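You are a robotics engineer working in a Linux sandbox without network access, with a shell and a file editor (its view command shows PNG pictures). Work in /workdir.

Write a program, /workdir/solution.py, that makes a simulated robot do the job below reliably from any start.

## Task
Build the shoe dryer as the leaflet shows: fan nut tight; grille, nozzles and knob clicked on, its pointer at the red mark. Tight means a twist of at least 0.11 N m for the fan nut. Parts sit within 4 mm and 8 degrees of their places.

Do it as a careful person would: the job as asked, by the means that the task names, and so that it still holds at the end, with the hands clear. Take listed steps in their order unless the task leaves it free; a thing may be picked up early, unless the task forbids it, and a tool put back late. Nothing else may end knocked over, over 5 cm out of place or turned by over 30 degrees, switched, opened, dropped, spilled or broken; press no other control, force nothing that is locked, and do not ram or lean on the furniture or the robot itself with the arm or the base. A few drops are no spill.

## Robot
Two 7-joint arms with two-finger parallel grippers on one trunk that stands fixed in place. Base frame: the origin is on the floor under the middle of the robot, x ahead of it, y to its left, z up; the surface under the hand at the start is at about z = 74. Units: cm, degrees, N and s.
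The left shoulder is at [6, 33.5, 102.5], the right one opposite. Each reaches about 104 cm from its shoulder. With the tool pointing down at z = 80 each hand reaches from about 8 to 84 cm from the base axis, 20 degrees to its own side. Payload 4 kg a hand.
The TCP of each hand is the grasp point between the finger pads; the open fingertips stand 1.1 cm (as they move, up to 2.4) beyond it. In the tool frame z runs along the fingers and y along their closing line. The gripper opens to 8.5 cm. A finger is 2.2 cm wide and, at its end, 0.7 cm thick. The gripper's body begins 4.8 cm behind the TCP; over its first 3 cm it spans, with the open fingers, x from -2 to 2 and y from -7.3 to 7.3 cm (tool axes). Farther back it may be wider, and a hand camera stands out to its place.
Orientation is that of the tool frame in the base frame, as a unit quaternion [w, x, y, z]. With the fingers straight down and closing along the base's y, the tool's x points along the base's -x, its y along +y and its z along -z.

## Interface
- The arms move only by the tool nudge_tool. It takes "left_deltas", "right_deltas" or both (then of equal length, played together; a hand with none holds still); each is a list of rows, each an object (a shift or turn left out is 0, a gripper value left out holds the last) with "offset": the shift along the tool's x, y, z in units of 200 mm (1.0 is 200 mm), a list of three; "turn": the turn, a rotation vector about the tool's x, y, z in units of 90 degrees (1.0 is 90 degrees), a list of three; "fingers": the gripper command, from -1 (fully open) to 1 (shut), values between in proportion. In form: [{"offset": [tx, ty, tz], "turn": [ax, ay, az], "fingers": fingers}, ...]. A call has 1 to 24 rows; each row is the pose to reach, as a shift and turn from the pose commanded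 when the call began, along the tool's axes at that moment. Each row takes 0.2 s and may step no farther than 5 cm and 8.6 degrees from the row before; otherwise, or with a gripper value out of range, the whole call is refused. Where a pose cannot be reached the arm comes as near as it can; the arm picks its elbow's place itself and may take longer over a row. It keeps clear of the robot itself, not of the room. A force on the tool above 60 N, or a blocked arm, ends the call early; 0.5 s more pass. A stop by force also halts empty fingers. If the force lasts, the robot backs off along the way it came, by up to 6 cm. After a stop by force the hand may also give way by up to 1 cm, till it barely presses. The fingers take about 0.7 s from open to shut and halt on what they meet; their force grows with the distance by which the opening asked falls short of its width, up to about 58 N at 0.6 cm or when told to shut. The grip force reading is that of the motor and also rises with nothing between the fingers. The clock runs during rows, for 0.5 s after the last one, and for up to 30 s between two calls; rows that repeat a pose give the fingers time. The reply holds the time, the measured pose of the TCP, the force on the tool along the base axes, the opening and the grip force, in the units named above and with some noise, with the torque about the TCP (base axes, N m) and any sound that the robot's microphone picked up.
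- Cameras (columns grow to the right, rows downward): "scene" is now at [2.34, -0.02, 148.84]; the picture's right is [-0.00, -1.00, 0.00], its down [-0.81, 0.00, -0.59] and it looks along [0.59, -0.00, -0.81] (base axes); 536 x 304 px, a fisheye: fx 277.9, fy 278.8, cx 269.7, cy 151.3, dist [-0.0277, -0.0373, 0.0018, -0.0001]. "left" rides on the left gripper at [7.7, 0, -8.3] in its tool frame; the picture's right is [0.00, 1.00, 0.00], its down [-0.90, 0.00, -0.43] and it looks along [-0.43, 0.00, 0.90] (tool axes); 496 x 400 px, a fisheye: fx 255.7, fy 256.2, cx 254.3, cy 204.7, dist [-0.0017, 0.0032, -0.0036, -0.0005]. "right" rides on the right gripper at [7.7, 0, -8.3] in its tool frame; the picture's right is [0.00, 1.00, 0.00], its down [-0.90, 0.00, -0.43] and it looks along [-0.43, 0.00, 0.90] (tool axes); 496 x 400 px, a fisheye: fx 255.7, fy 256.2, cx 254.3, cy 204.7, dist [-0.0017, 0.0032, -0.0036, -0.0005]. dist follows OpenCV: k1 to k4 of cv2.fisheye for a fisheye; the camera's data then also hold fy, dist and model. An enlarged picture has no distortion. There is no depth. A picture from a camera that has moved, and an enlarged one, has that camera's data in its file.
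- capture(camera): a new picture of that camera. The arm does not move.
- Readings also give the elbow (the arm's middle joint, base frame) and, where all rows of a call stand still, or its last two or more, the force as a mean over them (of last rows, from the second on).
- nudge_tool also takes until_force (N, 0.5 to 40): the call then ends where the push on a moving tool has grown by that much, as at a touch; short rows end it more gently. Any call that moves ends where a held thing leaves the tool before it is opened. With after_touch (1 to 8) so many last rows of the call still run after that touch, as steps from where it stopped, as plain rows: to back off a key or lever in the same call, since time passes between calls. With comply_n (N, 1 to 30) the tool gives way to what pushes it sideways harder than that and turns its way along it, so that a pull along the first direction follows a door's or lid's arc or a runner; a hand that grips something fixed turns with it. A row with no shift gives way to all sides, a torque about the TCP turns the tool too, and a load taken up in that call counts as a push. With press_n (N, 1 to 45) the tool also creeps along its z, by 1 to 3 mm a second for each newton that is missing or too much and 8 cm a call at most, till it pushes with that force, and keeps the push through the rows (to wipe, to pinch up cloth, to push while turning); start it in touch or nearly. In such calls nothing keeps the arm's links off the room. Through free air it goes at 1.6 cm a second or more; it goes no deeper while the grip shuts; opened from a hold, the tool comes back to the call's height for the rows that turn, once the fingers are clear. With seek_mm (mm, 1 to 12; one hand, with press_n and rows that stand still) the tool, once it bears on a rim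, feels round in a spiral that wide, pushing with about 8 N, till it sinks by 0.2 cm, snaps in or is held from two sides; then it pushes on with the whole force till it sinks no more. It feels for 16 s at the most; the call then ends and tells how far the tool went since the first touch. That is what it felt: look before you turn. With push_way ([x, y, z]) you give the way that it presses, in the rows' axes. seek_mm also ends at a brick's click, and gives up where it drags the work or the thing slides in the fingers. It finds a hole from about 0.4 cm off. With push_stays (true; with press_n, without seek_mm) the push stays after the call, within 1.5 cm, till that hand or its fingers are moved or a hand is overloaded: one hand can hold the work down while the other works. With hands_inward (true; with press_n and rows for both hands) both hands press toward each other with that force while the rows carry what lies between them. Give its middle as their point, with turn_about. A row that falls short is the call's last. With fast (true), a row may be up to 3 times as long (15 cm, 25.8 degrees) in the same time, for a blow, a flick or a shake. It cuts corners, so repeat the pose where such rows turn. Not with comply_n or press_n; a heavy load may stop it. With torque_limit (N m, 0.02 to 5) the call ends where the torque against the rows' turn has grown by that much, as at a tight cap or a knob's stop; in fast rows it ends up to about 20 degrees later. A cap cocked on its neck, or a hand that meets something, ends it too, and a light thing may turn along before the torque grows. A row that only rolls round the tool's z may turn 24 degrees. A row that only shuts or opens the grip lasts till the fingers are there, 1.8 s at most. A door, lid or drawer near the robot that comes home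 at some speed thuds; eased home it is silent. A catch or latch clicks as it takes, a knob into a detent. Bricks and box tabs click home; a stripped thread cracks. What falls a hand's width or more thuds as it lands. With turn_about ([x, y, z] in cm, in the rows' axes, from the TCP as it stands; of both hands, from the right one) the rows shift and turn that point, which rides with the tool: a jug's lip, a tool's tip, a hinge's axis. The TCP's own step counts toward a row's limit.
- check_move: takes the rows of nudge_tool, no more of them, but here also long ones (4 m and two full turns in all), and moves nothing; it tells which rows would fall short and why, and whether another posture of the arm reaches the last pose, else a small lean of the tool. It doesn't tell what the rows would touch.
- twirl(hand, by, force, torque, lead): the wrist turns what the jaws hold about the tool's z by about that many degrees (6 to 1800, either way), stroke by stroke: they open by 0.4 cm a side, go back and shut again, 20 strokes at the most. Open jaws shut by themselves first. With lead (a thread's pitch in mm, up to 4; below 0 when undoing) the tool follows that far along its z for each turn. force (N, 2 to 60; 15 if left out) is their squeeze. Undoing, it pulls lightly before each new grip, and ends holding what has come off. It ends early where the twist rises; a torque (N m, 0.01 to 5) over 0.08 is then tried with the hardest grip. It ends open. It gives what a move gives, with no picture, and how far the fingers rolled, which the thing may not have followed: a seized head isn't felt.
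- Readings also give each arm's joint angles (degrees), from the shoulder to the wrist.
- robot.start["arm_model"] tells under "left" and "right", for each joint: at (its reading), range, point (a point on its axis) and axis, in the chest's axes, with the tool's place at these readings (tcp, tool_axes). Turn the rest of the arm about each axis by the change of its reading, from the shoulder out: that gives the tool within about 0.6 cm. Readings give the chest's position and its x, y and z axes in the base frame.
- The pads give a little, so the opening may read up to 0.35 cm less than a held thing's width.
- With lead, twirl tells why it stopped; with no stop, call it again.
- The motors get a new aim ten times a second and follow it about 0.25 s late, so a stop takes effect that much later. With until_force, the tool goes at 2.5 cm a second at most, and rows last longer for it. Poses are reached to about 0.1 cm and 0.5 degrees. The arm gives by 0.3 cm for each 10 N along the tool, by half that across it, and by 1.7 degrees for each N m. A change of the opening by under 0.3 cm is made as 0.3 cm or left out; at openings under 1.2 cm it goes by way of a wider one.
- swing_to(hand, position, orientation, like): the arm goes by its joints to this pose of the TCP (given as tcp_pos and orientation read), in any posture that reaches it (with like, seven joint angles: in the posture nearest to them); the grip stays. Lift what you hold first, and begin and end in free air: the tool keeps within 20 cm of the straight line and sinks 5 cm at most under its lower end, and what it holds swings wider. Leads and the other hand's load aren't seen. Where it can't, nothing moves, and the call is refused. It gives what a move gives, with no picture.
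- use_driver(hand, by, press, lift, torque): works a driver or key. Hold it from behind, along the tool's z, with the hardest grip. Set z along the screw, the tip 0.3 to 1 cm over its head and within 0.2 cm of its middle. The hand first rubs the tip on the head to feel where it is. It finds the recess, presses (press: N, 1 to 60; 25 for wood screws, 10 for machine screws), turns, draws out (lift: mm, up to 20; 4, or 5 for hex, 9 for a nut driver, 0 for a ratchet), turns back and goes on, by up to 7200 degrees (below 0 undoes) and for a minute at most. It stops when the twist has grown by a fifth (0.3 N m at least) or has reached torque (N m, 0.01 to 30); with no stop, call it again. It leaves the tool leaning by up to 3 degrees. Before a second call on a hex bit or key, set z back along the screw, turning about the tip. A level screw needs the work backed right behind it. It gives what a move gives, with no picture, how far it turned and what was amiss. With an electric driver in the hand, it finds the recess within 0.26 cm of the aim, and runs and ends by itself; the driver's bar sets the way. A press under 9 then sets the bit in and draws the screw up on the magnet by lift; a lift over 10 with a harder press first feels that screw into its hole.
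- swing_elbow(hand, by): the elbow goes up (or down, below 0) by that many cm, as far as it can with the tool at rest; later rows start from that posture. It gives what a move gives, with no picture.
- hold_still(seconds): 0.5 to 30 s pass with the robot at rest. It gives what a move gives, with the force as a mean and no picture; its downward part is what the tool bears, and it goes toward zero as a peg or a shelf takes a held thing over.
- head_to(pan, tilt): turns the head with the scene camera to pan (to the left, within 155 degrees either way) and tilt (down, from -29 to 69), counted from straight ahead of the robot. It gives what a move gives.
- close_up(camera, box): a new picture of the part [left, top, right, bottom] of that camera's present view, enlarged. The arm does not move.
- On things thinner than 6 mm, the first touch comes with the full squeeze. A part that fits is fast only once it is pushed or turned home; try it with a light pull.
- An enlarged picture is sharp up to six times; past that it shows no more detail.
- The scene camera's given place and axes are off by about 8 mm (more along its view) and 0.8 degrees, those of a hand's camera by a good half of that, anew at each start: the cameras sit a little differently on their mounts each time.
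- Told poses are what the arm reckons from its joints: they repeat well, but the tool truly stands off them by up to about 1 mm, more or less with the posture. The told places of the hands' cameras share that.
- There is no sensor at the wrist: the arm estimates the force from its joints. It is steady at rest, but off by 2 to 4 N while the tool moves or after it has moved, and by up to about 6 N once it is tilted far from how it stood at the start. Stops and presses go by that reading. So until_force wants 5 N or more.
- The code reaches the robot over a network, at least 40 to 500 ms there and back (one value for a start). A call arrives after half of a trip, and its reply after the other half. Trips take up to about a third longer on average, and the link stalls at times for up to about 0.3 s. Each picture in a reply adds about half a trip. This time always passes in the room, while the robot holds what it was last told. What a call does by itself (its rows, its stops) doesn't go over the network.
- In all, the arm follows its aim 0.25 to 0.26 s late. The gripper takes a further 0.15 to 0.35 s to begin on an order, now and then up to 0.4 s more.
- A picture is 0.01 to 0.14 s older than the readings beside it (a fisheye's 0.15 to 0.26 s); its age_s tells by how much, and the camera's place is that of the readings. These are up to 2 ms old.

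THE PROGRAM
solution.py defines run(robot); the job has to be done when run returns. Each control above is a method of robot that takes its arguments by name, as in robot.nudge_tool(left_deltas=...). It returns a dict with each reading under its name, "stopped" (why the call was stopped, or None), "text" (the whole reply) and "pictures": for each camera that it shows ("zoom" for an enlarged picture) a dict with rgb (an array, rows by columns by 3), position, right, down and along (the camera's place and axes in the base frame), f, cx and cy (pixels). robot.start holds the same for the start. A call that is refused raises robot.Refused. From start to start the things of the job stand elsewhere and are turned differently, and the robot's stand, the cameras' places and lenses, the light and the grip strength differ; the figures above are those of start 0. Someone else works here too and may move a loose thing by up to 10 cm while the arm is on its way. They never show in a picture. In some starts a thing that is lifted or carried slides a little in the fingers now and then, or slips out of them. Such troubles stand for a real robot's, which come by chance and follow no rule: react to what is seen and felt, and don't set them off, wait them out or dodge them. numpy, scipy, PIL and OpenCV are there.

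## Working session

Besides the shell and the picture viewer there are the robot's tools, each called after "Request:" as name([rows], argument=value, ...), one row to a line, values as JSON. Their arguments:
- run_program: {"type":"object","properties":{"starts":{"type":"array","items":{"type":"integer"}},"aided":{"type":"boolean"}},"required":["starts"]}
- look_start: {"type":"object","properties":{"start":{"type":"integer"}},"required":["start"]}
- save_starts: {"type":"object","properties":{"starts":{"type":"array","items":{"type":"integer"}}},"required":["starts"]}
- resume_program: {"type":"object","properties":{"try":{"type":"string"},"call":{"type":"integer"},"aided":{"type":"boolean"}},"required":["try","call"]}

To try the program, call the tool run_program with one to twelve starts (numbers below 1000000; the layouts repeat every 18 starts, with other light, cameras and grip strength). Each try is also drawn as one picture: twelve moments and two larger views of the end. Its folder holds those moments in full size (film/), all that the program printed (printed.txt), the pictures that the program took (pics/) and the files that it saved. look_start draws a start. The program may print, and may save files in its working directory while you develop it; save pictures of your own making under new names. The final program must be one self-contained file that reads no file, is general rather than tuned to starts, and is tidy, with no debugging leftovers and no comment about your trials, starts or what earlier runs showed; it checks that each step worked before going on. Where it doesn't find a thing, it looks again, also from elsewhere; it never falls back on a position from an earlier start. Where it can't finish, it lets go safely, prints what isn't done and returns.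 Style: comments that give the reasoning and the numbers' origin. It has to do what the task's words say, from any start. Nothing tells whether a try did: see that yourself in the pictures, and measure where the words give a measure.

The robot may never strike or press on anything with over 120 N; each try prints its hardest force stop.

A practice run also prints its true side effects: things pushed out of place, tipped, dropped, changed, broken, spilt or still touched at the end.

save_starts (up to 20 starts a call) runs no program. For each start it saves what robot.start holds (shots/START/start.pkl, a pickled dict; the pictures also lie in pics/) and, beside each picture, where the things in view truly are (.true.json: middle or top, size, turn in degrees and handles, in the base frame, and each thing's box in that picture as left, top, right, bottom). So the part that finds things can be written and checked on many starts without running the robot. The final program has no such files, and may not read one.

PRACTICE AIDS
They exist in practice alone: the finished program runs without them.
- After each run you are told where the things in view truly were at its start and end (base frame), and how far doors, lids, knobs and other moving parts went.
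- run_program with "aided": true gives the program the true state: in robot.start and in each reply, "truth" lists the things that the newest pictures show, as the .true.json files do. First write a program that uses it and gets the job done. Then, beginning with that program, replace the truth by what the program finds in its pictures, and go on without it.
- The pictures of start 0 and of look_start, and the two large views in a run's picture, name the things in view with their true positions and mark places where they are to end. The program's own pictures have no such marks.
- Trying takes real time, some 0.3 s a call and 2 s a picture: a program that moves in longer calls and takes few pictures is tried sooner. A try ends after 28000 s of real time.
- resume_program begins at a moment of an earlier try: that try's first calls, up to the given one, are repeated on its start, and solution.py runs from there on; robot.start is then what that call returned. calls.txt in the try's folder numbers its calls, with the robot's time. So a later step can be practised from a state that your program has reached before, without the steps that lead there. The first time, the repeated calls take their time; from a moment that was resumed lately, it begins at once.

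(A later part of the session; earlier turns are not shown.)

```bash
cd /workdir; cat dev/src/50_bench.py
```

```text
# ---------------------------------------------------------------------------- the bench

def directions(tilts, step):
    """Turns that point z evenly all round, at each of these tilts."""
    return np.concatenate([spin(np.linspace(0, 360, int(360 * np.sin(np.radians(tilt)) / step) + 1, endpoint=False))
                           @ lean(tilt) for tilt in tilts])


def near(point, places):
    """Within 1 cm across and 2 cm in height, which pictures from above tell less well."""
    return any(length((point - place) * [1, 1, 0.5]) < 1 for place in places)


def laden_balls(opening, load=None):
    """The hand's balls, with points on what it holds."""
    if load is None:
        return hand_balls(opening)
    points = load.hull[::len(load.hull) // 70 + 1]
    return np.r_[hand_balls(opening), np.c_[points, np.zeros(len(points))]]


@dataclass
class Plan:
    """How to take a part and where to leave it."""
    merit: float
    arm: Arm
    part: Thing
    grip: Grip
    grasp: Pose  # the tool in the part's frame
    goal: Pose  # the part in the room


class Bench:
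    """What stands on the table, as far as the pictures have shown it, and the ways between."""

    def __init__(self, dryer, obstacles):
        self.dryer, self.obstacles = Thing(DRYER, dryer), obstacles
        self.built, self.loose = {}, []
        self.bare = np.empty((0, 3))  # places amid bare board
        self.doubts = []  # places where a part was not as it had seemed from afar

    def things(self, *left_out):
        return [t for t in (self.dryer, *self.obstacles, *self.built.values(), *self.loose) if t not in left_out]

    def level(self, height):
        return self.dryer.pose.p[2] + height

    def seat(self, step):
        return self.dryer.pose @ step.pose

    def stands(self, pose):
        return pose.tilt < 1 and abs(pose.p[2] - self.level(BOARD)) < 0.45

    def pointer_is_off(self, part):
        """By more than half of the 8 degrees allowed."""
        return part.kind is KNOB and abs(wrap(heading(part.pose.R[:, 0]) - heading(self.dryer.pose.R[:, 0]))) > 4

    def looks_home(self, part, step):
        """One picture tells a height only to about 0.4 cm; the touch tells the rest."""
        return (part is not None and not self.pointer_is_off(part)
                and part.middle[2] < self.level(step.seat) + part.shape.middle[2] + 0.7)

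    def move_dryer(self, pose):
        shift = pose @ self.dryer.pose.inverse()
        for thing in (self.dryer, *self.built.values()):
            thing.pose = shift @ thing.pose

    # ------------------------------------------------------------------------ finding

    def find_dryer(self, views, hiding=()):
        """Follows the dryer, which stands loose and may be pushed by 10 cm."""
        def refined(pose):
            others = [*self.built.values(), *hiding]
            return fit(DRYER, pose, views, shifts(0.4, yaw=1.5), others)

        found = refined(self.dryer.pose)
        if found.score < 0.45:
            turns = spin(np.arange(-30, 31, 2)) @ self.dryer.pose.R
            self.move_dryer(search(DRYER, views, grid(self.dryer.pose.p, 12, 0.6), turns, 0.6)[0].pose)
            found = refined(self.dryer.pose)
        if found.score < 0.35:
            raise Trouble("the dryer is not to be seen")
        self.move_dryer(found.pose)

    def identify(self, kind, pose, views, freedom, others):
        """Fits a part, turned as its mark says; without its pointer an upright knob is no knob."""
        found = fit(kind.shape, pose, views, freedom, others)
        if kind.mark:
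            pose, contrast = read_mark(kind, found.pose, views)
            if kind is KNOB and pose.tilt < 30:
                found = fit(kind.shape, pose, views, shifts(0.1, yaw=3), others)
                found.score += 0.3 if contrast > 0.4 else -0.3
            else:
                found.pose = pose
        return found

    def admit(self, finds, least):
        """Takes, and returns, the best finds that are still wanted and leave room for one another."""
        sockets, before = self.dryer.pose.outward(np.c_[SOCKETS, np.ones(4)]), len(self.loose)
        for kind, found in sorted(finds, key=lambda f: -f[1].support):
            part = Thing(kind.shape, found.pose, kind)
            # An empty socket passes for a strainer with up to 0.6.
            if (found.score > (0.68 if near(part.middle, sockets) else least) and self.missing()[kind]
                    and not any(part.overlaps(t) or t.overlaps(part) for t in self.things())):
                self.loose.append(part)
        return self.loose[before:]

    def missing(self):
        return Counter(s.kind for s in STEPS if s not in self.built) - Counter(p.kind for p in self.loose)

    def ground(self, step):
        """Places round the dryer, as far as the table goes."""
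        places = grid(self.dryer.pose.p, (34, 62), step)
        return places[self.dryer.distance(places - 3 * UP) > 0.5]

    def find_standing(self, views):
        """Looks for all that is not built in, upright on the board; gives the finds that are left in doubt."""
        guesses, self.loose = [(part.kind, part.pose) for part in self.loose], []
        places = self.ground(0.5) + BOARD * UP
        for kind, count in self.missing().items():
            turns = spin(np.arange(0, 180, 15 if kind is CARTRIDGE else 180))
            spare = 6 if kind is KNOB else 3  # the dark knob hardly stands out from the board
            guesses += [(kind, f.pose) for f in search(kind.shape, views, places, turns, 0.5, kind.tint, count + spare, True)]
        for least in (0.58, 0.47):  # chance gives up to 0.4; the second round knows what the first one's finds hide
            known, wanted = self.things(), self.missing()
            finds = [(kind, self.identify(kind, pose, views, shifts(0.45, z=0.3, yaw=8 * (kind is CARTRIDGE)), known))
                     for kind, pose in guesses if wanted[kind]]
            self.admit([(kind, f) for kind, f in finds if self.stands(f.pose) and not near(f.pose.p, self.doubts)], least)
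        return finds

    def find_fallen(self, views, leaning):
        """Tries the missing parts in the poses that they come to rest in by themselves, or leaning on something."""
        top, known, finds = grid(self.dryer.pose.p, 15, 0.7), self.things(), []
        places = np.concatenate([self.ground(0.7) + (BOARD - 0.4) * UP] + [top + z * UP for z in np.arange(-3.5, 4, 0.9)])
        places = places[np.min([t.distance(places + UP) for t in known], axis=0) > 0.3]
        for kind in self.missing():
            step = np.clip(130 / kind.shape.size, 9, 25)
            turns = directions(np.arange(step, 180, step) if leaning else (0, 86, 180), step)
            if kind is CARTRIDGE:
                turns = np.concatenate([turns, turns @ spin(90)])
            freedom = shifts(0.5, z=0.5, tilt=step / 2, yaw=step / 2)
            finds += [(kind, self.identify(kind, rough.pose, views, freedom, known))
                      for rough in search(kind.shape, views, places, turns, 0.7, kind.tint, 10, True)]
        return finds

    def find_bare(self, views):
        places = grid(self.dryer.pose.p + BOARD * UP, (30, 60), 0.5)
        green = np.max([likeness(v, BOARD_TINT, v.project(places)[None])[0] * v.contains(v.project(places))
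                        for v in views], axis=0) > 0.4
        self.bare = places[minimum_filter(green.reshape(121, -1), 11).ravel()]

    # ------------------------------------------------------------------------ planning

    @staticmethod
    def gaps(tools, balls, things, floor):
        """The room round each ball, for a stack of tool poses."""
        points = tools.outward(balls[:, :3])
        room = points[..., 2] - floor
        for thing in things:
            room = np.minimum(room, thing.distance(points))
        return room - balls[:, 3]

    def route(self, arm, start, goal, balls, things, floor):
        """The lowest way that stays 2 cm clear of everything, or None if none is within reach."""
        straight = arm.way(start, goal)
        bow = np.outer(np.sin(np.linspace(0, np.pi, len(straight))), unit(np.cross(UP, goal.p - start.p)))
        lifts = np.arange(0, 30, 1.5)[:, None]
        for detour in (0, 6, -6, 12, -12, 20, -20):
            way = Pose(straight.p + detour * bow, straight.R)
            blocked = self.gaps(way.raised(lifts), balls, things, floor).min(-1) < 2
            z = maximum_filter1d(way.p[:, 2] + (blocked * (lifts + 1.5)).max(0), 3)
            way = way.at_height(np.minimum(np.maximum.accumulate(z), np.maximum.accumulate(z[::-1])[::-1]))
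            if arm.slack(way).min() > min(arm.slack(start), 0) - 1:
                return Pose.join([start[None], way, goal[None]])
        return None

    def viewpoint(self, arm, part, taken):
        """A clear pose with a free sight of the part, from another side than the views taken."""
        slants = [(0, 0)] + [(22, toward) for toward in (0, 90, 180, 270)]
        tools = Pose.join([arm.vantage(part.middle, distance + part.shape.size / 2, roll, *slant)[None]
                           for distance, roll, slant in product((17, 25), range(-135, 136, 45), slants)])
        rays, others = (tools @ arm.camera).p - part.middle, self.things(part)
        lines = part.middle + np.linspace(0.1, 1, 19)[:, None, None] * rays
        sight = np.min([thing.distance(lines) for thing in others], axis=(0, 1))
        apart = np.min([length(unit(rays) - unit(v.pose.p - part.middle)) for v in taken] + [0 * sight + 0.7], axis=0)
        merit = np.minimum(sight, 2) / 2 + 3 * apart - length(rays) / 30 - np.abs(arm.posture(tools)[1][:, 6]) / 600
        room = self.gaps(tools, hand_balls(arm.width), self.things(), self.level(BOARD)).min(-1)
        return tools[np.argmax(merit - 10 * (room < 2) - 10 * (arm.slack(tools) < 0))]

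    def rate(self, arms, tools, balls, things, floor):
        """How well each arm can come to each pose, work its fingers there and leave; -inf if it can't."""
        way = Pose.join([tools.backed(np.array([[0], [2], [4], [7]])), tools.raised(np.array([[3], [7]]))])
        gaps = self.gaps(way, balls, things, floor).min(0)
        slack = np.array([arm.slack(way).min(0) for arm in arms])
        rolls = np.array([arm.posture(tools)[1][:, 6] for arm in arms])
        tilts = 180 - tools.tilt
        # Wanted: reach to spare, room round the hand, an easy wrist, an upright tool that closes level.
        merit = (np.minimum(slack, 6) / 4 - np.exp(-gaps / 0.7).sum(-1) / 3 - (rolls / 180) ** 2
                 - tilts / 25 - (tilts / 45) ** 2 - 8 * np.abs(tools.R[:, 2, 1]))
        return np.where((gaps.min(-1) > 0) & (slack > 0), merit, -np.inf)

    def plans(self, arms, part, grips, goals):
        """The best plan for each arm, grip and tilt.

        goals(grip, tilt) gives the poses in which the part may be left when it is held at the grip's first yaw.
        """
        others, board = self.things(part), self.level(BOARD)
        floor = np.clip(part.hull[:, 2].min(), self.level(TABLE), board)
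        for grip, tilt in ((grip, tilt) for grip in grips for tilt in grip.tilts):
            grasps, places = grip.tools(tilt), goals(grip, tilt)
            balls = np.r_[hand_balls(grip.opening), hand_balls(grip.width + 0.3)]
            if self.gaps(grasps[0].backed(np.arange(5)), balls, [Thing(part.shape, Pose())], -np.inf).min() < 0:
                continue
            take = self.rate(arms, part.pose @ grasps, balls, others, floor)
            leave = self.rate(arms, places @ grasps[0], balls, others, board)
            for arm, merits in zip(arms, take[:, :, None] + leave[:, None]):
                if part.kind is KNOB and grip in KNOB.grips:  # it goes on one way round only
                    merits = np.where(np.eye(len(merits)), merits, -np.inf)
                a, b = np.unravel_index(np.argmax(merits), merits.shape)
                if merits[a, b] > -np.inf:
                    yield Plan(merits[a, b], arm, part, grip, grasps[a], places[b] @ grasps[0] @ grasps[a].inverse())

    def fittings(self, arms, part, step):
        """Plans that bring a part to its place, if no other loose part lies in the way there."""
        seat = self.seat(step).raised(step.fall)
        arriving = Thing(part.shape, self.seat(step).raised(step.depth))
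        if any(arriving.overlaps(other) or other.overlaps(arriving) for other in self.loose if other is not part):
            return []
        return self.plans(arms, part, part.kind.grips, lambda grip, tilt: seat @ Pose(R=spin(np.array(grip.yaws) - grip.yaws[0])))

    def rightings(self, arms, part):
        """Plans that stand a part up on bare board; one that is upside down is first laid on its side."""
        room = np.min([t.distance(self.bare + 1.5 * UP) for t in self.things(part)], axis=0) - part.shape.size / 4
        merit, spots = np.minimum(room, 6) - length(self.bare - part.middle) / 8, []
        for _ in range(6 if len(merit) else 0):
            spots.append(self.bare[np.argmax(merit)])
            merit[length(self.bare - spots[-1]) < 6] = -np.inf

        def goals(grip, tilt):
            turns = spin(np.arange(0, 360, 30)) @ lean(-90 * np.sign(tilt) * (abs(tilt) > 90)) @ spin(-grip.yaws[0])
            lifts = -(turns[:, 2] @ part.shape.hull.T).min(1)
            poses = Pose(np.outer(lifts, UP) - (turns @ part.shape.middle) * [1, 1, 0], turns)
            return Pose.join([Pose(spot) @ poses for spot in spots])

        tilts = (30, 45, 60, 75) if part.pose.tilt < 135 else (125, 135, 150)
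        grips = [replace(grip, tilts=tilts + tuple(-t for t in tilts)) for grip in part.kind.waists]
        return self.plans(arms, part, grips if spots else [], goals)

    def best(self, plans):
        """The best of the plans whose part can also be carried all the way."""
        for plan in sorted(plans, key=lambda plan: -plan.merit):
            balls = laden_balls(plan.grip.width, Thing(plan.part.shape, plan.grasp.inverse()))
            start, goal = ((pose @ plan.grasp).raised(3) for pose in (plan.part.pose, plan.goal))
            if self.route(plan.arm, start, goal, balls, self.things(plan.part), self.level(LOW)):
                return plan
        return None
```

```bash
cd /workdir; cat dev/src/60_job.py
```

```text
# ---------------------------------------------------------------------------- the job

class Job:
    """Takes the steps in order; after any trouble it looks the bench over and goes on from there."""

    def __init__(self, robot):
        self.robot, readings = robot, dict(robot.start)
        self.arms = [Arm(robot, side, readings) for side in ("left", "right")]
        self.bench = None
        self.plan = None  # for the part last taken

    # ------------------------------------------------------------------------ moving

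    def go(self, arm, goal, height=LOW):
        """Goes round all that is known, and over the given height in case something has been moved."""
        bench = self.bench
        room = laden_balls(arm.width, arm.load), bench.things(), bench.level(height)
        hubs = (arm.vantage(bench.dryer.pose.p, 35, roll) for roll in (0, 90, -90))
        for stops in ([arm.pose, goal], *([arm.pose, hub, goal] for hub in (*hubs, arm.park))):
            legs = [bench.route(arm, start, end, *room) for start, end in zip(stops, stops[1:])]
            if all(legs):
                break
        else:
            raise Trouble(f"no clear way for the {arm.side} arm")
        reply = arm.follow(Pose.join(legs), 2.5 if arm.load else 4.5)
        if reply["stopped"] or length(arm.pose.p - goal.p) > 1.5:
            raise Trouble(f"the {arm.side} arm was held up")

    def park(self, arm):
        if length(arm.pose.p - arm.park.p) > 2:
            self.go(arm, arm.park, HIGH)

    def travel(self, arm, goal, height=LOW):
        for other in self.arms:
            if other is not arm:
                self.park(other)
        self.go(arm, goal, height)

    # ------------------------------------------------------------------------ looking

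    def look_ahead(self):
        """Finds the dryer and the leaflet roughly, with the head; the table is at about 74."""
        for pan, tilt in ((0, 55), (20, 48), (-20, 48), (0, 65)):
            self.robot.head_to(pan=pan, tilt=tilt)
            near, wide = (View(self.robot.close_up(camera="scene", box=box)["pictures"]["zoom"], Pose(), (0, 0), np.empty((0, 4)))
                          for box in ([150, 50, 390, 250], [130, 20, 440, 270]))
            rough = search(DRYER, [near], grid(np.array([55, 0, 74 - TABLE]), (20, 28), 0.8), spin(np.arange(0, 180, 4)), 0.8)[0]
            # Only the slot tells one end from the other; the dial is meant to face the user.
            poses = [rough.pose @ Pose(R=spin(angle)) for angle in (0, 180)]
            found = max((fit(DRYER, pose, [near], shifts(0.6, z=0.6, tilt=1, yaw=3)) for pose in poses), key=lambda f: f.score)
            if found.score > 0.45:
                card = search(LEAFLET, [wide], grid(np.array([80, 0, 74]), (25, 60), 1), spin(np.arange(-20, 21, 3)) @ lean(31),
                              1, resting=True)[0]
                dryer = Pose(found.pose.p, spin(heading(found.pose.R[:, 0]))).at_height(74 - TABLE)
                return Bench(dryer, [Thing(LEAFLET, card.pose)] if card.score > 0.3 else [])
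        raise Trouble("the dryer is not to be seen")

    def overview(self, arm, out=0):
        """Pictures of the arm's half of the table, from over the tallest part; out widens the round."""
        views = []
        for x, y in ((-13, 14), (-13 - out, 38 + out), (7 + out, 38 + out), (7 + out, 14 - out)):
            target = self.bench.dryer.pose.p + (x, y * arm.sign, BOARD)
            self.travel(arm, arm.vantage(target, 41), HIGH)
            views.append(arm.view())
        return views

    def tune_camera(self, arm, views):
        """Learns the camera's errors of place and colour from the dryer, seen from all round."""
        bench, close = self.bench, []
        for how in ((30, 135), (24, 45, 18, 90), (20, 0, 20), (24, -45, 18, -90), (30, -135)):
            self.travel(arm, arm.vantage(bench.dryer.pose.p, *how))
            close.append(arm.view())
        arm.mount, pose, miss = calibrate(close + views, bench.dryer.pose)
        if miss > 1:
            raise Trouble(f"the {arm.side} camera's pictures of the dryer disagree")
        bench.move_dryer(pose)
        plate = pose.outward(patch((-2, 0, 2), (-11, -9, 9, 11), [0]))
        arm.white = np.median(np.concatenate([sample(v.tint, v.project(plate)[None])[0][v.shows(plate)] for v in close]), axis=0)
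        for view in views:
            view.tint -= np.float32(arm.white)

    def begin(self):
        for arm in self.arms:
            arm.grip(0)
            arm.swing(arm.park)
        self.bench, views = self.look_ahead(), []
        for arm in self.arms:
            own = self.overview(arm)
            self.tune_camera(arm, own)
            views += own
        self.bench.find_dryer(views)
        self.follow_up(views, self.bench.find_standing(views))
        self.bench.find_bare(views)

    def survey(self, step):
        """Finds everything anew; a part that is wanted and not seen is sought in its place and farther out."""
        bench, views = self.bench, []
        for out in (0, 14):
            for arm in self.arms:
                arm.grip(0)
                views += self.overview(arm, out)
            bench.find_dryer(views)
            doubtful = bench.find_standing(views)
            if bench.missing()[step.kind] and not out:
                self.attempt(self.try_place, step)
            self.follow_up(views, doubtful)
            if not bench.missing()[step.kind]:
                break
        bench.find_bare(views)

    def follow_up(self, views, finds):
        """Looks from close by at whatever may be one of the parts that do not stand plainly on the board."""
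        bench, tried = self.bench, []
        for leaning in (False, True):
            finds = finds + bench.find_fallen(views, leaning)
            for _ in range(3):
                fresh = [(kind, f) for kind, f in finds if not near(Thing(kind.shape, f.pose).middle, tried)]
                for part in bench.admit(fresh, 0.45):
                    tried.append(part.middle)
                    closer = []
                    with suppress(Trouble):
                        closer = [(part.kind, self.examine(part))]
                    bench.loose.remove(part)
                    bench.admit(closer, 0.5)

    def examine(self, part):
        """Finds from three sides just how a part lies, and which way up."""
        bench, kind, views = self.bench, part.kind, []
        arm = min(self.arms, key=lambda arm: length(arm.shoulder - part.middle))
        for _ in range(3):
            self.travel(arm, bench.viewpoint(arm, part, views))
            views.append(arm.view(part.middle + patch(*[(-1, 1)] * 3) * (part.shape.size / 3 + 1.5)))
        step = np.clip(100 / kind.shape.size, 8, 20)
        low = np.r_[part.middle[:2], part.hull[:, 2].min()]
        places = np.concatenate([grid(low + z * UP, 2, 0.4) for z in np.arange(-1, 1.1, 0.4)])
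        turns = directions(np.linspace(0, 180, int(180 / step) + 1), step)
        poses = [part.pose, search(kind.shape, views, places, turns, 0.4, kind.tint, 1, True)[0].pose]
        over = Pose(kind.shape.middle, lean(180)) @ Pose(-kind.shape.middle)
        freedom = shifts(0.4, z=0.4, tilt=step / 2, yaw=step / 2)
        return max((bench.identify(kind, pose, views, freedom, bench.things(part)) for pose in poses + [p @ over for p in poses]),
                   key=lambda f: f.support * (1 - f.pose.tilt / 2000))

    # ------------------------------------------------------------------------ taking

    def pick(self, plan):
        """Takes a last look from over the part, grips it, and checks the width."""
        arm, part, bench, name = plan.arm, plan.part, self.bench, plan.part.kind.name
        arm.grip(plan.grip.opening)
        self.travel(arm, (part.pose @ plan.grasp).backed(7))
        freedom = shifts(0.8, z=0.03, yaw=5 * bool(part.kind.mark))
        found = fit(part.shape, part.pose, [arm.view(part.hull)], freedom, bench.things(part))
        if found.score < 0.4:
            bench.doubts.append(part.pose.p)
            raise Trouble(f"the {name} is not where it was seen")
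        part.pose = found.pose
        tool = part.pose @ plan.grasp
        arm.move(tool.backed(6.5), rest=0)
        arm.feel(tool)
        short = tool.inward(arm.pose.p)
        if length(short) > 0.3:
            tips = arm.pose.outward(hand_balls(arm.width)[[0, 1, 13, 14], :3])
            bench.obstacles += [Thing(BUMP, Pose(tip)) for tip in tips]
            arm.move(tool.backed(7))
            raise Trouble(f"the fingers met something beside the {name}")
        arm.grip(0)
        if abs(arm.width - plan.grip.width + 0.1) > 0.4:
            bench.doubts.append(part.pose.p)
            arm.grip(plan.grip.opening)
            arm.move(tool.backed(7))
            raise Trouble(f"the fingers did not get the {name}")
        # The pads centre the part between them; only along them does the tool's own miss remain.
        arm.load = Thing(part.shape, Pose(-short * [1, 0, 1]) @ plan.grasp.inverse(), part.kind)
        self.plan, bench.loose = plan, [other for other in bench.loose if other is not part]

    def carry(self, plan, goal):
        """Lifts the part off its peg or out from between its neighbours, and brings it to the goal."""
        arm = plan.arm
        arm.move(arm.pose.raised(2), step=0.8, rest=0)
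        self.travel(arm, goal @ arm.load.pose.inverse())
        if arm.width < plan.grip.width - 0.7:
            arm.load = None
            raise Trouble(f"the {plan.part.kind.name} slipped out of the fingers")

    def see_load(self, plan, view):
        """A held part can slide along the fingers and tip between them; this finds out how it sits."""
        arm, kind = plan.arm, plan.part.kind
        tool = arm.pose
        freedom = shifts(0.12, 0.03, 0.7) @ np.kron(np.eye(2), tool.R.T)
        freedom = np.r_[freedom, [np.r_[0, 0, 0, 6 * tool.R[:, 1]]]]
        if kind is KNOB:
            freedom = np.r_[freedom, shifts(0, yaw=4)]
        found = fit(kind.shape, tool @ arm.load.pose, [view], freedom, pivot=plan.grip.height * UP)
        if found.score > 0.35:
            arm.load.pose = tool.inverse() @ found.pose
        return arm.held

    def let_go(self, plan):
        arm, part = plan.arm, plan.arm.held
        arm.grip(min(plan.grip.width + 1, 8.5))
        arm.load = None
        arm.move(arm.pose.backed(7), step=1.5)
        return part

    def set_down(self, plan, goal):
        """Leaves the held part standing or lying at the goal."""
        arm = plan.arm
        self.carry(plan, goal.raised(3.5))
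        self.see_load(plan, arm.view(arm.held.hull))
        tool = goal @ arm.load.pose.inverse()
        arm.move(tool.raised(2), step=1)
        arm.feel(tool.raised(-0.5), force=6)
        self.bench.loose.append(self.let_go(plan))

    # ------------------------------------------------------------------------ fitting

    def aim(self, plan, step):
        """Sees the held part and its place in one picture, so that the camera's errors cancel."""
        arm, bench = plan.arm, self.bench
        spun = bench.seat(step).inverse() @ plan.goal
        view = arm.view(np.r_[arm.held.hull, bench.seat(step).at_height(bench.level(0)).outward(patch((-7, 7), (-7, 7), [0]))])
        part = self.see_load(plan, view)
        found = fit(DRYER, bench.dryer.pose, [view], shifts(0.4, yaw=0.3), [part, *bench.things(bench.dryer)], step.pose.p)
        if found.score < 0.33:
            raise Trouble("the dryer is not where it was seen")
        bench.move_dryer(found.pose)
        seat = bench.seat(step)
        for below, pipe in bench.built.items():
            if below.at == step.at and below.kind in PIPES:  # a pipe has some play in its socket
                found = fit(pipe.shape, pipe.pose, [view], shifts(0.05, tilt=1), [part, *bench.things(pipe)], np.zeros(3))
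                seat = Pose(found.pose.p + found.pose.axis * (step.rim - below.seat), seat.R).at_height(seat.p[2])
        return seat @ Pose(R=spun.R) @ arm.load.pose.inverse()

    def insert(self, arm, step, tool):
        """Puts the held part into its place, and tells whether it is home; tool is the pose that would seat it."""
        def proud():
            return arm.pose.p[2] - tool.p[2]

        arm.move(tool.raised(step.depth + 0.7), step=1)
        clicked = heard_click(arm.feel(tool.raised(step.fall - 0.5)))
        if step.kind is NUT:
            arm.call("twirl", hand=arm.side, by=90, force=30, torque=0.05, lead=1.25)  # so that the thread has it
            return False
        if proud() > (step.fall or step.depth) - 0.25:
            clicked |= heard_click(arm.nudge([{}] * 2, press_n=10, seek_mm=4, push_way=list(-arm.pose.R[2])))
        if step.pushed and not clicked:
            clicked = arm.lean_on(28 if step.tight else 14, tool.p[2] - 0.6)  # from 35 N on, parts slide in the grip
        if proud() > step.depth - 0.12:
            raise Trouble(f"the {step.kind.name} does not go in")
        return clicked or not step.tight and (not step.pushed or abs(proud()) < 0.35)

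    def inspect(self, plan, step):
        """The part as a picture shows it in its place or on the way in, or None."""
        bench, kind = self.bench, step.kind
        poses = Pose(bench.seat(step).p, plan.goal.R).raised(np.arange(0, 1 if step.fall else step.depth, 1.1))
        view = plan.arm.view(poses.outward(kind.shape.hull).reshape(-1, 3))
        freedom = shifts(0.1, z=0.6, tilt=1.0 * (kind in PIPES))
        found = max((bench.identify(kind, pose, [view], freedom, bench.things()) for pose in poses), key=lambda f: f.score)
        return Thing(kind.shape, found.pose, kind) if found.score > 0.52 else None

    def turn_home(self, plan, step):
        """With a new, central grip: runs the nut down its 1.25 mm thread, or turns the knob to the mark."""
        arm = plan.arm
        self.pick(plan)
        if step.kind is KNOB:
            goal = Pose(plan.part.pose.p, self.bench.seat(step).R)
            arm.move(goal @ arm.load.pose.inverse(), torque_limit=0.3)
            tight = True
        else:  # 0.15 N m is a third over what is asked; the thread takes about six turns
            tight = any("rose" in arm.call("twirl", hand=arm.side, by=1800, force=30, torque=0.15, lead=1.25)["text"]
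                        for _ in range(6))
        self.let_go(plan)
        if not tight:
            raise Trouble("the nut does not come tight")

    def press(self, arm, step, hard):
        """Pushes on the part's top with the fingertips, which can't slide as a grip does; gives how proud it feels."""
        opening, R = step.kind.straddle, arm.pose.R
        arm.grip(opening)
        corner = np.array([-np.sign(R[2, 0]) * (abs(R[2, 0]) > 0.08), 0, tip_reach(opening)])  # the tips' lowest
        home = Pose(self.bench.seat(step).p + step.kind.shape.hull[:, 2].max() * UP - R @ corner, R)
        arm.move(home.raised(step.depth + 1))
        clicked = heard_click(arm.feel(home.raised(-0.9)))
        if hard and not clicked:
            clicked = arm.lean_on(50, home.p[2] - 0.6)  # push fits take up to 45 N
        proud = 0 if clicked else arm.pose.p[2] - home.p[2]
        arm.move(arm.pose.backed(7), step=1.5)
        return proud

    def secure(self, plan, step, home):
        """Checks, by sight and touch, a part that was let go in its place, and brings it home if it isn't."""
        arm, bench = plan.arm, self.bench
        part, proud = self.inspect(plan, step), 0
        if part and (step.kind is NUT or bench.pointer_is_off(part)):
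            self.turn_home(replace(plan, part=part), step)
            part = self.inspect(plan, step)
        if not (home and bench.looks_home(part, step)):
            proud = self.press(arm, step, hard=part and step.pushed)
            part = self.inspect(plan, step)
        if bench.looks_home(part, step) and (abs(proud) < 0.35 or step.fall):
            bench.built[step] = part
        elif part and proud > -0.5:
            bench.loose.append(part)  # it is to be lifted out and fitted anew

    def try_place(self, step):
        """A part may have been left in its place unfinished, or have fallen into it."""
        part = Thing(step.kind.shape, self.bench.seat(step).raised(step.fall), step.kind)
        plan = self.bench.best(self.bench.fittings(self.arms, part, step))
        if plan:
            self.travel(plan.arm, (plan.goal @ plan.grasp).backed(7), HIGH)
            self.secure(plan, step, home=step.kind is STRAINER)

    def install(self, plan, step):
        self.pick(plan)
        self.carry(plan, plan.goal.at_height(self.bench.level(max(step.rim, 1) + 2.5)))
        home = self.insert(plan.arm, step, self.aim(plan, step))
        self.let_go(plan)
        self.secure(plan, step, home)
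        if step not in self.bench.built:
            raise Trouble(f"the {step.kind.name} is not home")

    # ------------------------------------------------------------------------ the order of work

    def advance(self, step):
        """Does the step, or stands a part up for it."""
        bench, kind = self.bench, step.kind
        parts = [part for part in bench.loose if part.kind is kind]
        if not parts:
            raise Trouble(f"no {kind.name} is to be seen")
        for part in parts:
            if bench.stands(part.pose):
                part.pose = part.pose.at_height(bench.level(BOARD))
        plan = bench.best(plan for part in parts if part.pose.tilt < 40 for plan in bench.fittings(self.arms, part, step))
        if plan:
            return self.install(plan, step)
        plan = bench.best(plan for part in parts for plan in bench.rightings(self.arms, part))
        if not plan:
            raise Trouble(f"no {kind.name} can be gripped")
        self.pick(plan)
        self.set_down(plan, plan.goal)

    def recover(self):
        """Puts a part that is still held back where it was taken, or else straight down; lets what fell come to rest."""
        for arm in self.arms:
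            if arm.load:
                with suppress(Trouble):
                    self.set_down(self.plan, self.plan.part.pose)
            if arm.load:
                with suppress(Trouble):
                    arm.feel(arm.pose.raised(self.bench.level(TABLE) - arm.held.hull[:, 2].min()), force=6)
                    self.let_go(self.plan)
        self.robot.hold_still(seconds=3)

    def attempt(self, action, *arguments):
        """Tells whether the action went through; if not, the hands are made free."""
        try:
            action(*arguments)
        except Trouble as trouble:
            print(f"Trouble: {trouble}.")
            self.recover()
            return False
        return True

    def work(self):
        if not any(self.attempt(self.begin) for _ in range(3)):
            return
        for step in STEPS:
            known = True  # whether the bench is as it was last seen
            for _ in range(10):
                known = known or self.attempt(self.survey, step)
                if known and step not in self.bench.built:
                    known = self.attempt(self.advance, step)
                if step in self.bench.built:
                    break
            else:
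                return


def run(robot):
    job = Job(robot)
    job.work()
    for arm in job.arms if job.bench else ():
        job.attempt(job.park, arm)
    left = [step.kind.name for step in STEPS if not job.bench or step not in job.bench.built]
    print(f"Not fitted: {', '.join(left)}." if left else "The shoe dryer is built.")
```

```bash
cd /workdir; cat dev/src/40_arm.py; cat dev/t_plan.py dev/hooks.py dev/mk.sh
```

```text
# ---------------------------------------------------------------------------- arm

class Trouble(Exception):
    """A step did not work; the work goes on from a fresh look."""


def heard_click(reply):
    return "snap" in reply["text"] or "click" in reply["text"]


def tip_reach(opening):
    """How far the fingertips stand beyond the TCP: they swing on 5.7 cm links, 1.1 to 2.4 cm."""
    return np.sqrt(5.7 ** 2 - (opening / 2 - 0.5) ** 2) - 3.27


def hand_balls(opening):
    """Balls (x, y, z, radius in the tool frame) that fill the hand; the camera's come last."""
    tip, pad = tip_reach(opening), opening / 2
    finger = [(x, pad + r, tip - back, r) for back, r in ((0.4, 0.42), (1.2, 0.45), (2.2, 0.6), (3.2, 0.65))
              for x in (r - 1.1, 1.1 - r)]
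    finger += [(0, pad + 1.2, tip - 4.4, 1.3), (0, pad + 2.1, tip - 5.2, 1.1),
               (0, pad / 2 + 3.3, -5.2, 1.5), (0, 5.4, -7.5, 1.9), (0, pad / 2 + 1, -5.8, 2)]
    body = [(0, 0, -8.6, 3.8), (0, 0, -12, 3.9)] + [(0, 0, z, 4.8) for z in (-17, -22, -27, -32)]
    cameras = [(5.3, y, -16.5, 3) for y in (-2.3, 2.3)] + [(5, 0, -11, 2), (8.3, 0, -9.8, 2.9)]
    return np.array(finger + [(x, -y, z, r) for x, y, z, r in finger] + body + cameras)


class Arm:
    """One arm: its readings, a model of what it can reach, its moves and its camera."""

    # Link lengths from the arm model: upper arm, forearm, wrist centre to TCP.
    UPPER, FORE, HAND = 42.1, 31.4, 30.95

    def __init__(self, robot, side, readings):
        self.robot, self.side, self.readings = robot, side, readings
        self.sign = 1 if side == "left" else -1
        self.shoulder = np.array([6, 33.5 * self.sign, 102.5])
        self.park = Pose((36, 50 * self.sign, 106), spin(200 * self.sign) @ DOWN_AXES)  # out of the other's way
        self.load = None  # the held part, in the tool frame
        self.lens = readings["pictures"][side]
        self.camera = self.pose.inverse() @ camera_pose(self.lens)  # in the tool frame, as told
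        self.mount, self.white = Pose(), (0, 0)  # the camera's error of place and of colour

    def call(self, control, **arguments):
        try:
            reply = getattr(self.robot, control)(**arguments)
        except self.robot.Refused as refusal:
            raise Trouble(f"{control} was refused: {refusal}") from refusal
        self.readings.update(reply)
        return reply

    def read(self, name):
        return self.readings[f"{self.side}_{name}"]

    @property
    def pose(self):
        w, x, y, z = self.read("orientation")
        return Pose(self.read("tcp_pos"), Rotation.from_quat([x, y, z, w]).as_matrix())

    @property
    def width(self):
        return self.read("grip_width")

    @property
    def held(self):
        """The held part where it is in the room."""
        return replace(self.load, pose=self.pose @ self.load.pose)

    def posture(self, pose):
        """Shoulder-to-wrist distance and the seven joint angles, with the elbow at its highest."""
        span = pose.p - self.HAND * pose.axis - self.shoulder
        reach, out = length(span), unit(span)
        level = unit(np.cross(UP, out))
        along = np.clip((self.UPPER ** 2 - self.FORE ** 2 + reach ** 2) / (2 * reach), 0, self.UPPER)
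        elbow = out * along[..., None] + np.cross(out, level) * np.sqrt(self.UPPER ** 2 - along ** 2)[..., None]
        fore = unit(span - elbow)
        hinge = np.cross(fore, pose.axis)
        hinge = unit(hinge + level * 2 * np.maximum(0.45 - length(hinge), 0)[..., None])  # a straight wrist need not twist

        def angle(a, b, about):
            return np.degrees(np.arctan2(dot(np.cross(a, b), about), dot(a, b)))

        joints = [-self.sign * heading(span), angle(UP, elbow, level), 0 * reach, angle(elbow, fore, level),
                  self.sign * angle(level, hinge, fore), angle(fore, pose.axis, hinge),
                  wrap(180 + self.sign * angle(hinge, pose.R[..., 1], pose.axis))]
        return reach, np.stack(joints, -1)

    def slack(self, pose):
        """Room left to the arm's limits, roughly in cm; below 0 the pose is not to be used."""
        reach, joints = self.posture(pose)
        twist, bend, roll = np.abs(np.moveaxis(joints[..., 4:], -1, 0))
        # Stretched, the arm spans 73.5; folded, 24.3.  Joint 6 ends at 117, joint 7 at 175.
        return np.min([71.5 - reach, reach - 27, (112 - bend) / 3, 1 + bend / 8,
                       (140 - twist) / 3, (160 - roll) / 3], axis=0)

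    def way(self, start, goal):
        """Close-set poses from start to goal, turning the way round that keeps joint 7 in range.

        Seen from above the wrist goes straight, so the way stays in reach if its ends are.
        """
        yaws = heading(start.R[:, 1]), heading(goal.R[:, 1])
        first, last = spin(-yaws[0]) @ start.R, spin(-yaws[1]) @ goal.R
        t = np.linspace(0, 1, 41)

        def poses(sweep):
            R = spin(yaws[0] + t * sweep) @ turn(np.outer(t, turn_vector(last @ first.T))) @ first
            swing = R[..., 2] - start.axis - np.outer(t, goal.axis - start.axis)
            return Pose(start.p + np.outer(t, goal.p - start.p) + self.HAND * swing * [1, 1, 0], R)

        def last_roll(sweep):
            return abs(np.unwrap(self.posture(poses(sweep))[1][:, 6], period=360)[-1])

        sweep = wrap(yaws[1] - yaws[0])
        return poses(min((sweep, sweep - 360, sweep + 360), key=last_roll))

    def nudge(self, rows, **options):
        reply = self.call("nudge_tool", **{f"{self.side}_deltas": rows}, **options)
        if "left the tool" in reply["text"]:
            self.load = None
            raise Trouble("a part slipped out of the fingers")
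        return reply

    def follow(self, way, step, rest=2, **options):
        """Plays a way that begins at the tool in even rows; rest rows let the arm catch up."""
        turns = Rotation.from_matrix(way.R.copy())
        angles = np.degrees((turns[1:] * turns[:-1].inv()).magnitude())
        # A row may turn by 8.6 degrees.
        marks = np.r_[0, np.cumsum(np.maximum(length(np.diff(way.p, axis=0)) / step, angles / 8) + 1e-6)]
        times = np.r_[np.linspace(0, marks[-1], int(marks[-1]) + 2), [marks[-1]] * rest]
        way = Pose(np.transpose([np.interp(times, marks, p) for p in way.p.T]), Slerp(marks, turns)(times).as_matrix())
        for k in range(0, len(way) - 1, 21):  # 21 rows stay under a half turn
            rows = way[k].inverse() @ way[k + 1:k + 22]
            reply = self.nudge([{"offset": list(p / 20), "turn": list(v / 90)}
                                for p, v in zip(rows.p, turn_vector(rows.R))], **options)
            if reply["stopped"]:
                break
        return reply

    def move(self, goal, step=2.0, **options):
        return self.follow(Pose.join([self.pose[None], goal[None]]), step, **options)

    def feel(self, goal, force=9):
        """Creeps toward the goal until it touches something; the force reading is off by up to 4 N."""
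        return self.move(goal, step=0.4, rest=1, until_force=force)

    def lean_on(self, force, floor):
        """Pushes down, 3 mm (5 to 10 N) at a time, until a click, the force or the floor; then eases off."""
        up, commanded = self.pose.R[2] / 20, self.pose.p[2]
        while True:
            reply = self.nudge([{"offset": list(-0.3 * up)}] * 2)
            commanded -= 0.3
            if reply["stopped"]:
                return heard_click(reply)
            # The arm gives 0.3 cm for each 10 N, so it never needs to aim 2.5 cm under the floor.
            if heard_click(reply) or self.read("contact_force")[2] > force or self.pose.p[2] < floor or commanded < floor - 2.5:
                self.nudge([{"offset": list((self.pose.p[2] - commanded + 0.1) * up)}] * 2)
                return heard_click(reply)

    def swing(self, goal):
        """Goes by the joints into the posture that the reach model assumes."""
        x, y, z, w = Rotation.from_matrix(goal.R).as_quat()
        return self.call("swing_to", hand=self.side, position=list(goal.p), orientation=[w, x, y, z],
                         like=list(self.posture(goal)[1]))

    def grip(self, opening):
        return self.call("nudge_tool", **{f"{self.side}_deltas": [{"fingers": 1 - opening / 4.25}] * 2})

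    def vantage(self, target, distance, roll=0, tip=0, toward=0):
        """A tool pose whose camera sees the target past the fingers; far out, the tool leans to reach."""
        R = (spin(heading(target - self.shoulder)) @ lean(-np.arange(0, 45, 3)) @ spin(toward) @ lean(-tip)
             @ spin(self.sign * (180 - roll) - toward) @ DOWN_AXES)
        poses = Pose(target - R @ (self.camera.p + distance * np.array([-0.14, 0, 0.99])), R)
        return poses[np.argmin(np.maximum(self.posture(poses)[0], 70))]

    def view(self, points=None):
        """An enlarged picture round these points, or of all that the fingers leave free."""
        middle, half = np.array([254, 160]), 155
        if points is not None:
            q = (self.pose @ self.camera).inward(points)
            # The lens is within 1 % of an ideal fisheye.
            pixels = self.lens["f"] * unit(q[:, :2]) * np.arctan2(length(q[:, :2]), q[:, 2])[:, None]
            half = np.clip(np.ptp(pixels, axis=0).max() / 2 + 15, 45, half)
            middle = (pixels.min(0) + pixels.max(0)) / 2 + [self.lens["cx"], self.lens["cy"]]
        middle = np.clip(middle, half, np.array(self.lens["rgb"].shape[1::-1]) - half)
        box = [int(edge) for edge in (*(middle - half), *(middle + half))]
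        picture = self.call("close_up", camera=self.side, box=box)["pictures"]["zoom"]
        balls = hand_balls(self.width)[:-4]
        return View(picture, self.mount, self.white, np.c_[self.pose.outward(balls[:, :3]), balls[:, 3]])
import sys;sys.path.insert(0,'/workdir/dev')
from lib import *
KINDS={s.kind.name:s.kind for s in STEPS}
st=load('/workdir/shots/0/start.pkl')
for s in map(int,sys.argv[1:]):
    bp,bR,L,bare=load(f'/tmp/bench{s}.pkl');t=time.time()
    B=Bench(Pose(bp,bR),[Thing(LEAFLET,Pose(bp+[18,-30,TABLE],lean(31)))]);B.bare=bare
    B.loose=[Thing(KINDS[n].shape,Pose(p,R),KINDS[n]) for n,p,R in L]
    arms=[Arm(None,x,dict(st)) for x in('left','right')];at={a:a.park for a in arms};o=[]
    for step in STEPS:
      for _ in range(3):
        parts=[p for p in B.loose if p.kind is step.kind]
        for p in parts:
            if p.pose.tilt<1: p.pose=p.pose.at_height(B.level(BOARD))
        seats=lambda grip,tilt:B.seat(step).raised(step.fall)@Pose(R=spin(np.array(grip.yaws)-grip.yaws[0]))
        P=B.best(pl for p in parts if p.pose.tilt<40 for pl in B.plans(arms,p,step.kind.grips,seats));r=P is None
        if r: P=B.best(pl for p in parts for pl in B.rightings(arms,p))
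        if not P: o.append(step.kind.name+' NONE');break
        a=P.arm;g=P.part.pose@P.grasp;e=P.goal@P.grasp
        w=B.route(a,at[a],g.backed(7),laden_balls(P.grip.opening),B.things(),B.level(BOARD+1))
        w2=B.route(a,g.raised(2),(P.goal.at_height(B.level(max(step.rim,1)+2.5)) if not r else P.goal.raised(3.5))@P.grasp,laden_balls(P.grip.width,Thing(P.part.shape,P.grasp.inverse())),B.things(P.part),B.level(BOARD+1))
        at[a]=e.backed(7)
        w3=B.route(a,at[a],a.park,laden_balls(3),B.things(),B.level(BOARD+14))
        o.append(f"{'RIGHT ' if r else ''}{step.kind.name[:4]}:{a.side[0]}{180-P.grasp.tilt:.0f}({a.posture(g)[1][6]:.0f},{a.posture(e)[1][6]:.0f})m{P.merit:.0f}"+('' if w else ' NOWAY1')+('' if w2 else ' NOWAY2')+('' if w3 else ' NOWAY3'))
        P.part.pose=P.goal.raised(-step.fall*(not r))
        if not r: B.loose.remove(P.part);B.built[step]=P.part;break
    print(s,f'{time.time()-t:.0f}s',' '.join(o))


# ======== development hooks (never in the final file)
import pickle,sys,traceback,time as _time
_log=open('log.txt','w');_S={'truth':[],'clock':0,'rec':[],'n':0,'npic':0}
_NM={'fan wheel':'fan wheel','fan nut':'fan nut','filter':'dust filter','grille':'fan grille','knob':'timer knob','cartridge':'scent cartridge','strainer':'lint strainer','short pipe':'short air pipe','long pipe':'long air pipe','blue nozzle':'blue shoe nozzle','orange nozzle':'orange shoe nozzle'}
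def L(*a): print(f"[{_S['n']} {_S['clock']:.0f}s]",*a,file=_log,flush=True)
def _r(v,k=2): return np.round(v,k).tolist()
def _true(kind,pose):
    m=pose.outward(kind.shape.middle[None])[0]
    c=[t for t in _S['truth'] if t['name']==_NM[kind.name]]
    if not c: return ''
    t=min(c,key=lambda t:length(m-t['centre']))
    return f"err{_r(m-t['centre'])} truetilt {t['tilt']}"+(f" dyaw {wrap(heading(pose.R[:,0])-t['yaw']-90):.0f}" if kind.mark else '')
class _Rec:
    def __init__(s,robot): s.r=robot;s.start=robot.start;s.Refused=robot.Refused
    def __getattr__(s,name):
        def f(**k):
            try: rep=getattr(s.r,name)(**k)
            except s.r.Refused as e:
                _S['rec'].append((name,k,str(e)));L('REFUSED',name,e);raise
            _S['n']+=1;_S['clock']=rep.get('clock',_S['clock'])
            if rep.get('truth'): _S['truth']=rep['truth']
            q=dict(rep);q['pictures']={c:{x:y for x,y in p.items() if x!='rgb'} for c,p in (rep.get('pictures') or {}).items()}
            _S['rec'].append((name,k,q))
            extra=[l for l in rep['text'].split('\n') if l.startswith(('heard','stopped','seek','felt','fingers rolled','press'))]
            if rep['stopped'] or extra:
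                side=k.get('hand') or ('left' if 'left_deltas' in k else 'right')
                L('   ',name,{x:y for x,y in k.items() if 'deltas' not in x and x!='push_way'},'z',rep[side+'_tcp_pos'][2],'F',rep[side+'_contact_force'],' / '.join(x[:110] for x in extra) or rep['stopped'])
            return rep
        return f
_KS={s.kind.shape:s.kind for s in STEPS}
_fit=fit
def fit(shape,pose,views,freedom,others=(),pivot=None):
    f=_fit(shape,pose,views,freedom,others,pivot);who=sys._getframe(1).f_code.co_name
    if who in('pick','see_load','aim','refined') or who=='identify' and len(views)<5:
        k=_KS.get(shape)
        L('  fit',who,k.name if k else 'dryer',f'score {f.score:.2f} shown {f.shown:.2f} n {f.count} moved',_r(f.pose.p-pose.p),_r(turn_vector(f.pose.R@pose.R.T),1),_true(k,f.pose) if k else _r(f.pose.p))
    return f
def _wrap(cls,name,before=None,after=None):
    g=getattr(cls,name)
    def f(*a,**k):
        if before: before(*a,**k)
        try: r=g(*a,**k)
        except Trouble as e:
            if name in('advance','begin','survey','try_place','set_down'): L('TROUBLE',type(e).__name__,e,[x.name for x in traceback.extract_tb(e.__traceback__) if x.name!='f'])
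            raise
        if after: after(r,*a,**k)
        return r
    setattr(cls,name,f)
_wrap(Job,'survey');_wrap(Job,'begin')
_wrap(Job,'advance',lambda j,s:L('== step',STEPS.index(s),s.kind.name))
_wrap(Job,'pick',lambda j,p:L(' plan',p.arm.side,f'tilt {180-p.grasp.tilt:.0f} merit {p.merit:.1f} from',_r(p.part.pose.p,1),f'ptilt {p.part.pose.tilt:.0f} to',_r(p.goal.p,1)),lambda r,j,p:L('  gripped',p.arm.width))
_wrap(Job,'insert',None,lambda r,j,a,s,t:L(f'  inserted gap {a.pose.p[2]-t.p[2]:.2f} xy',_r((a.pose.p-t.p)[:2]),'home',r))
_wrap(Arm,'lean_on',None,lambda r,a,fo,fl:L(f'  leaned gap {a.pose.p[2]-fl-.6:.2f} click',r,'lastF',_S['rec'][-2][2][a.side+'_contact_force']))
_wrap(Job,'inspect',None,lambda r,j,p,s:L('  inspect',f'proud {r.middle[2]-j.bench.level(s.seat)-r.shape.middle[2]:.2f}' if r else None))
_wrap(Job,'press',None,lambda r,j,a,s,hard:L(f'  pressed proud {r:.2f}'))
_wrap(Job,'try_place',lambda j,s:L(' try_place'))
_wrap(Job,'set_down',lambda j,p,g:L(' set_down at',_r(g.p,1),f'tilt {g.tilt:.0f}'))
_wrap(Job,'examine',lambda j,p:L(' examine',p.kind.name,_r(p.middle,1),f'tilt {p.pose.tilt:.0f}'),lambda r,j,p:L(' examined',_r(Thing(p.shape,r.pose).middle,1),f'score {r.score:.2f} tilt {r.pose.tilt:.0f}',_true(p.kind,r.pose)))
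_wrap(Job,'follow_up',None,lambda r,j,v,d:_sv(j.bench))
_sv=(lambda b:L('survey: missing',[k.name for k in b.missing()],'dryer',_r(b.dryer.pose.p),_r(heading(b.dryer.pose.R[:,0])),'odd',[(p.kind.name,_r(p.middle,1),round(float(p.pose.tilt)),_true(p.kind,p.pose)) for p in b.loose if p.pose.tilt>1 or abs(p.pose.p[2]-b.level(BOARD))>.4]))
_run=run
def run(robot):
    t=_time.time()
    try: _run(_Rec(robot))
    except Exception:
        L(traceback.format_exc());print(traceback.format_exc()[-400:])
    L('end real',round(_time.time()-t))
    st=dict(robot.start);st['pictures']={c:{x:y for x,y in p.items() if x!='rgb'} for c,p in st['pictures'].items()}
    pickle.dump((st,_S['rec']),open('rec.pkl','wb'))
#!/bin/bash
# mk.sh [extra dev files...]: builds solution.py
cd /workdir; cat dev/src/*.py "$@" > solution.py; python3 -m pyflakes solution.py 2>/dev/null | head; python3 -c "import ast;ast.parse(open('solution.py').read())"; wc -l solution.py
```

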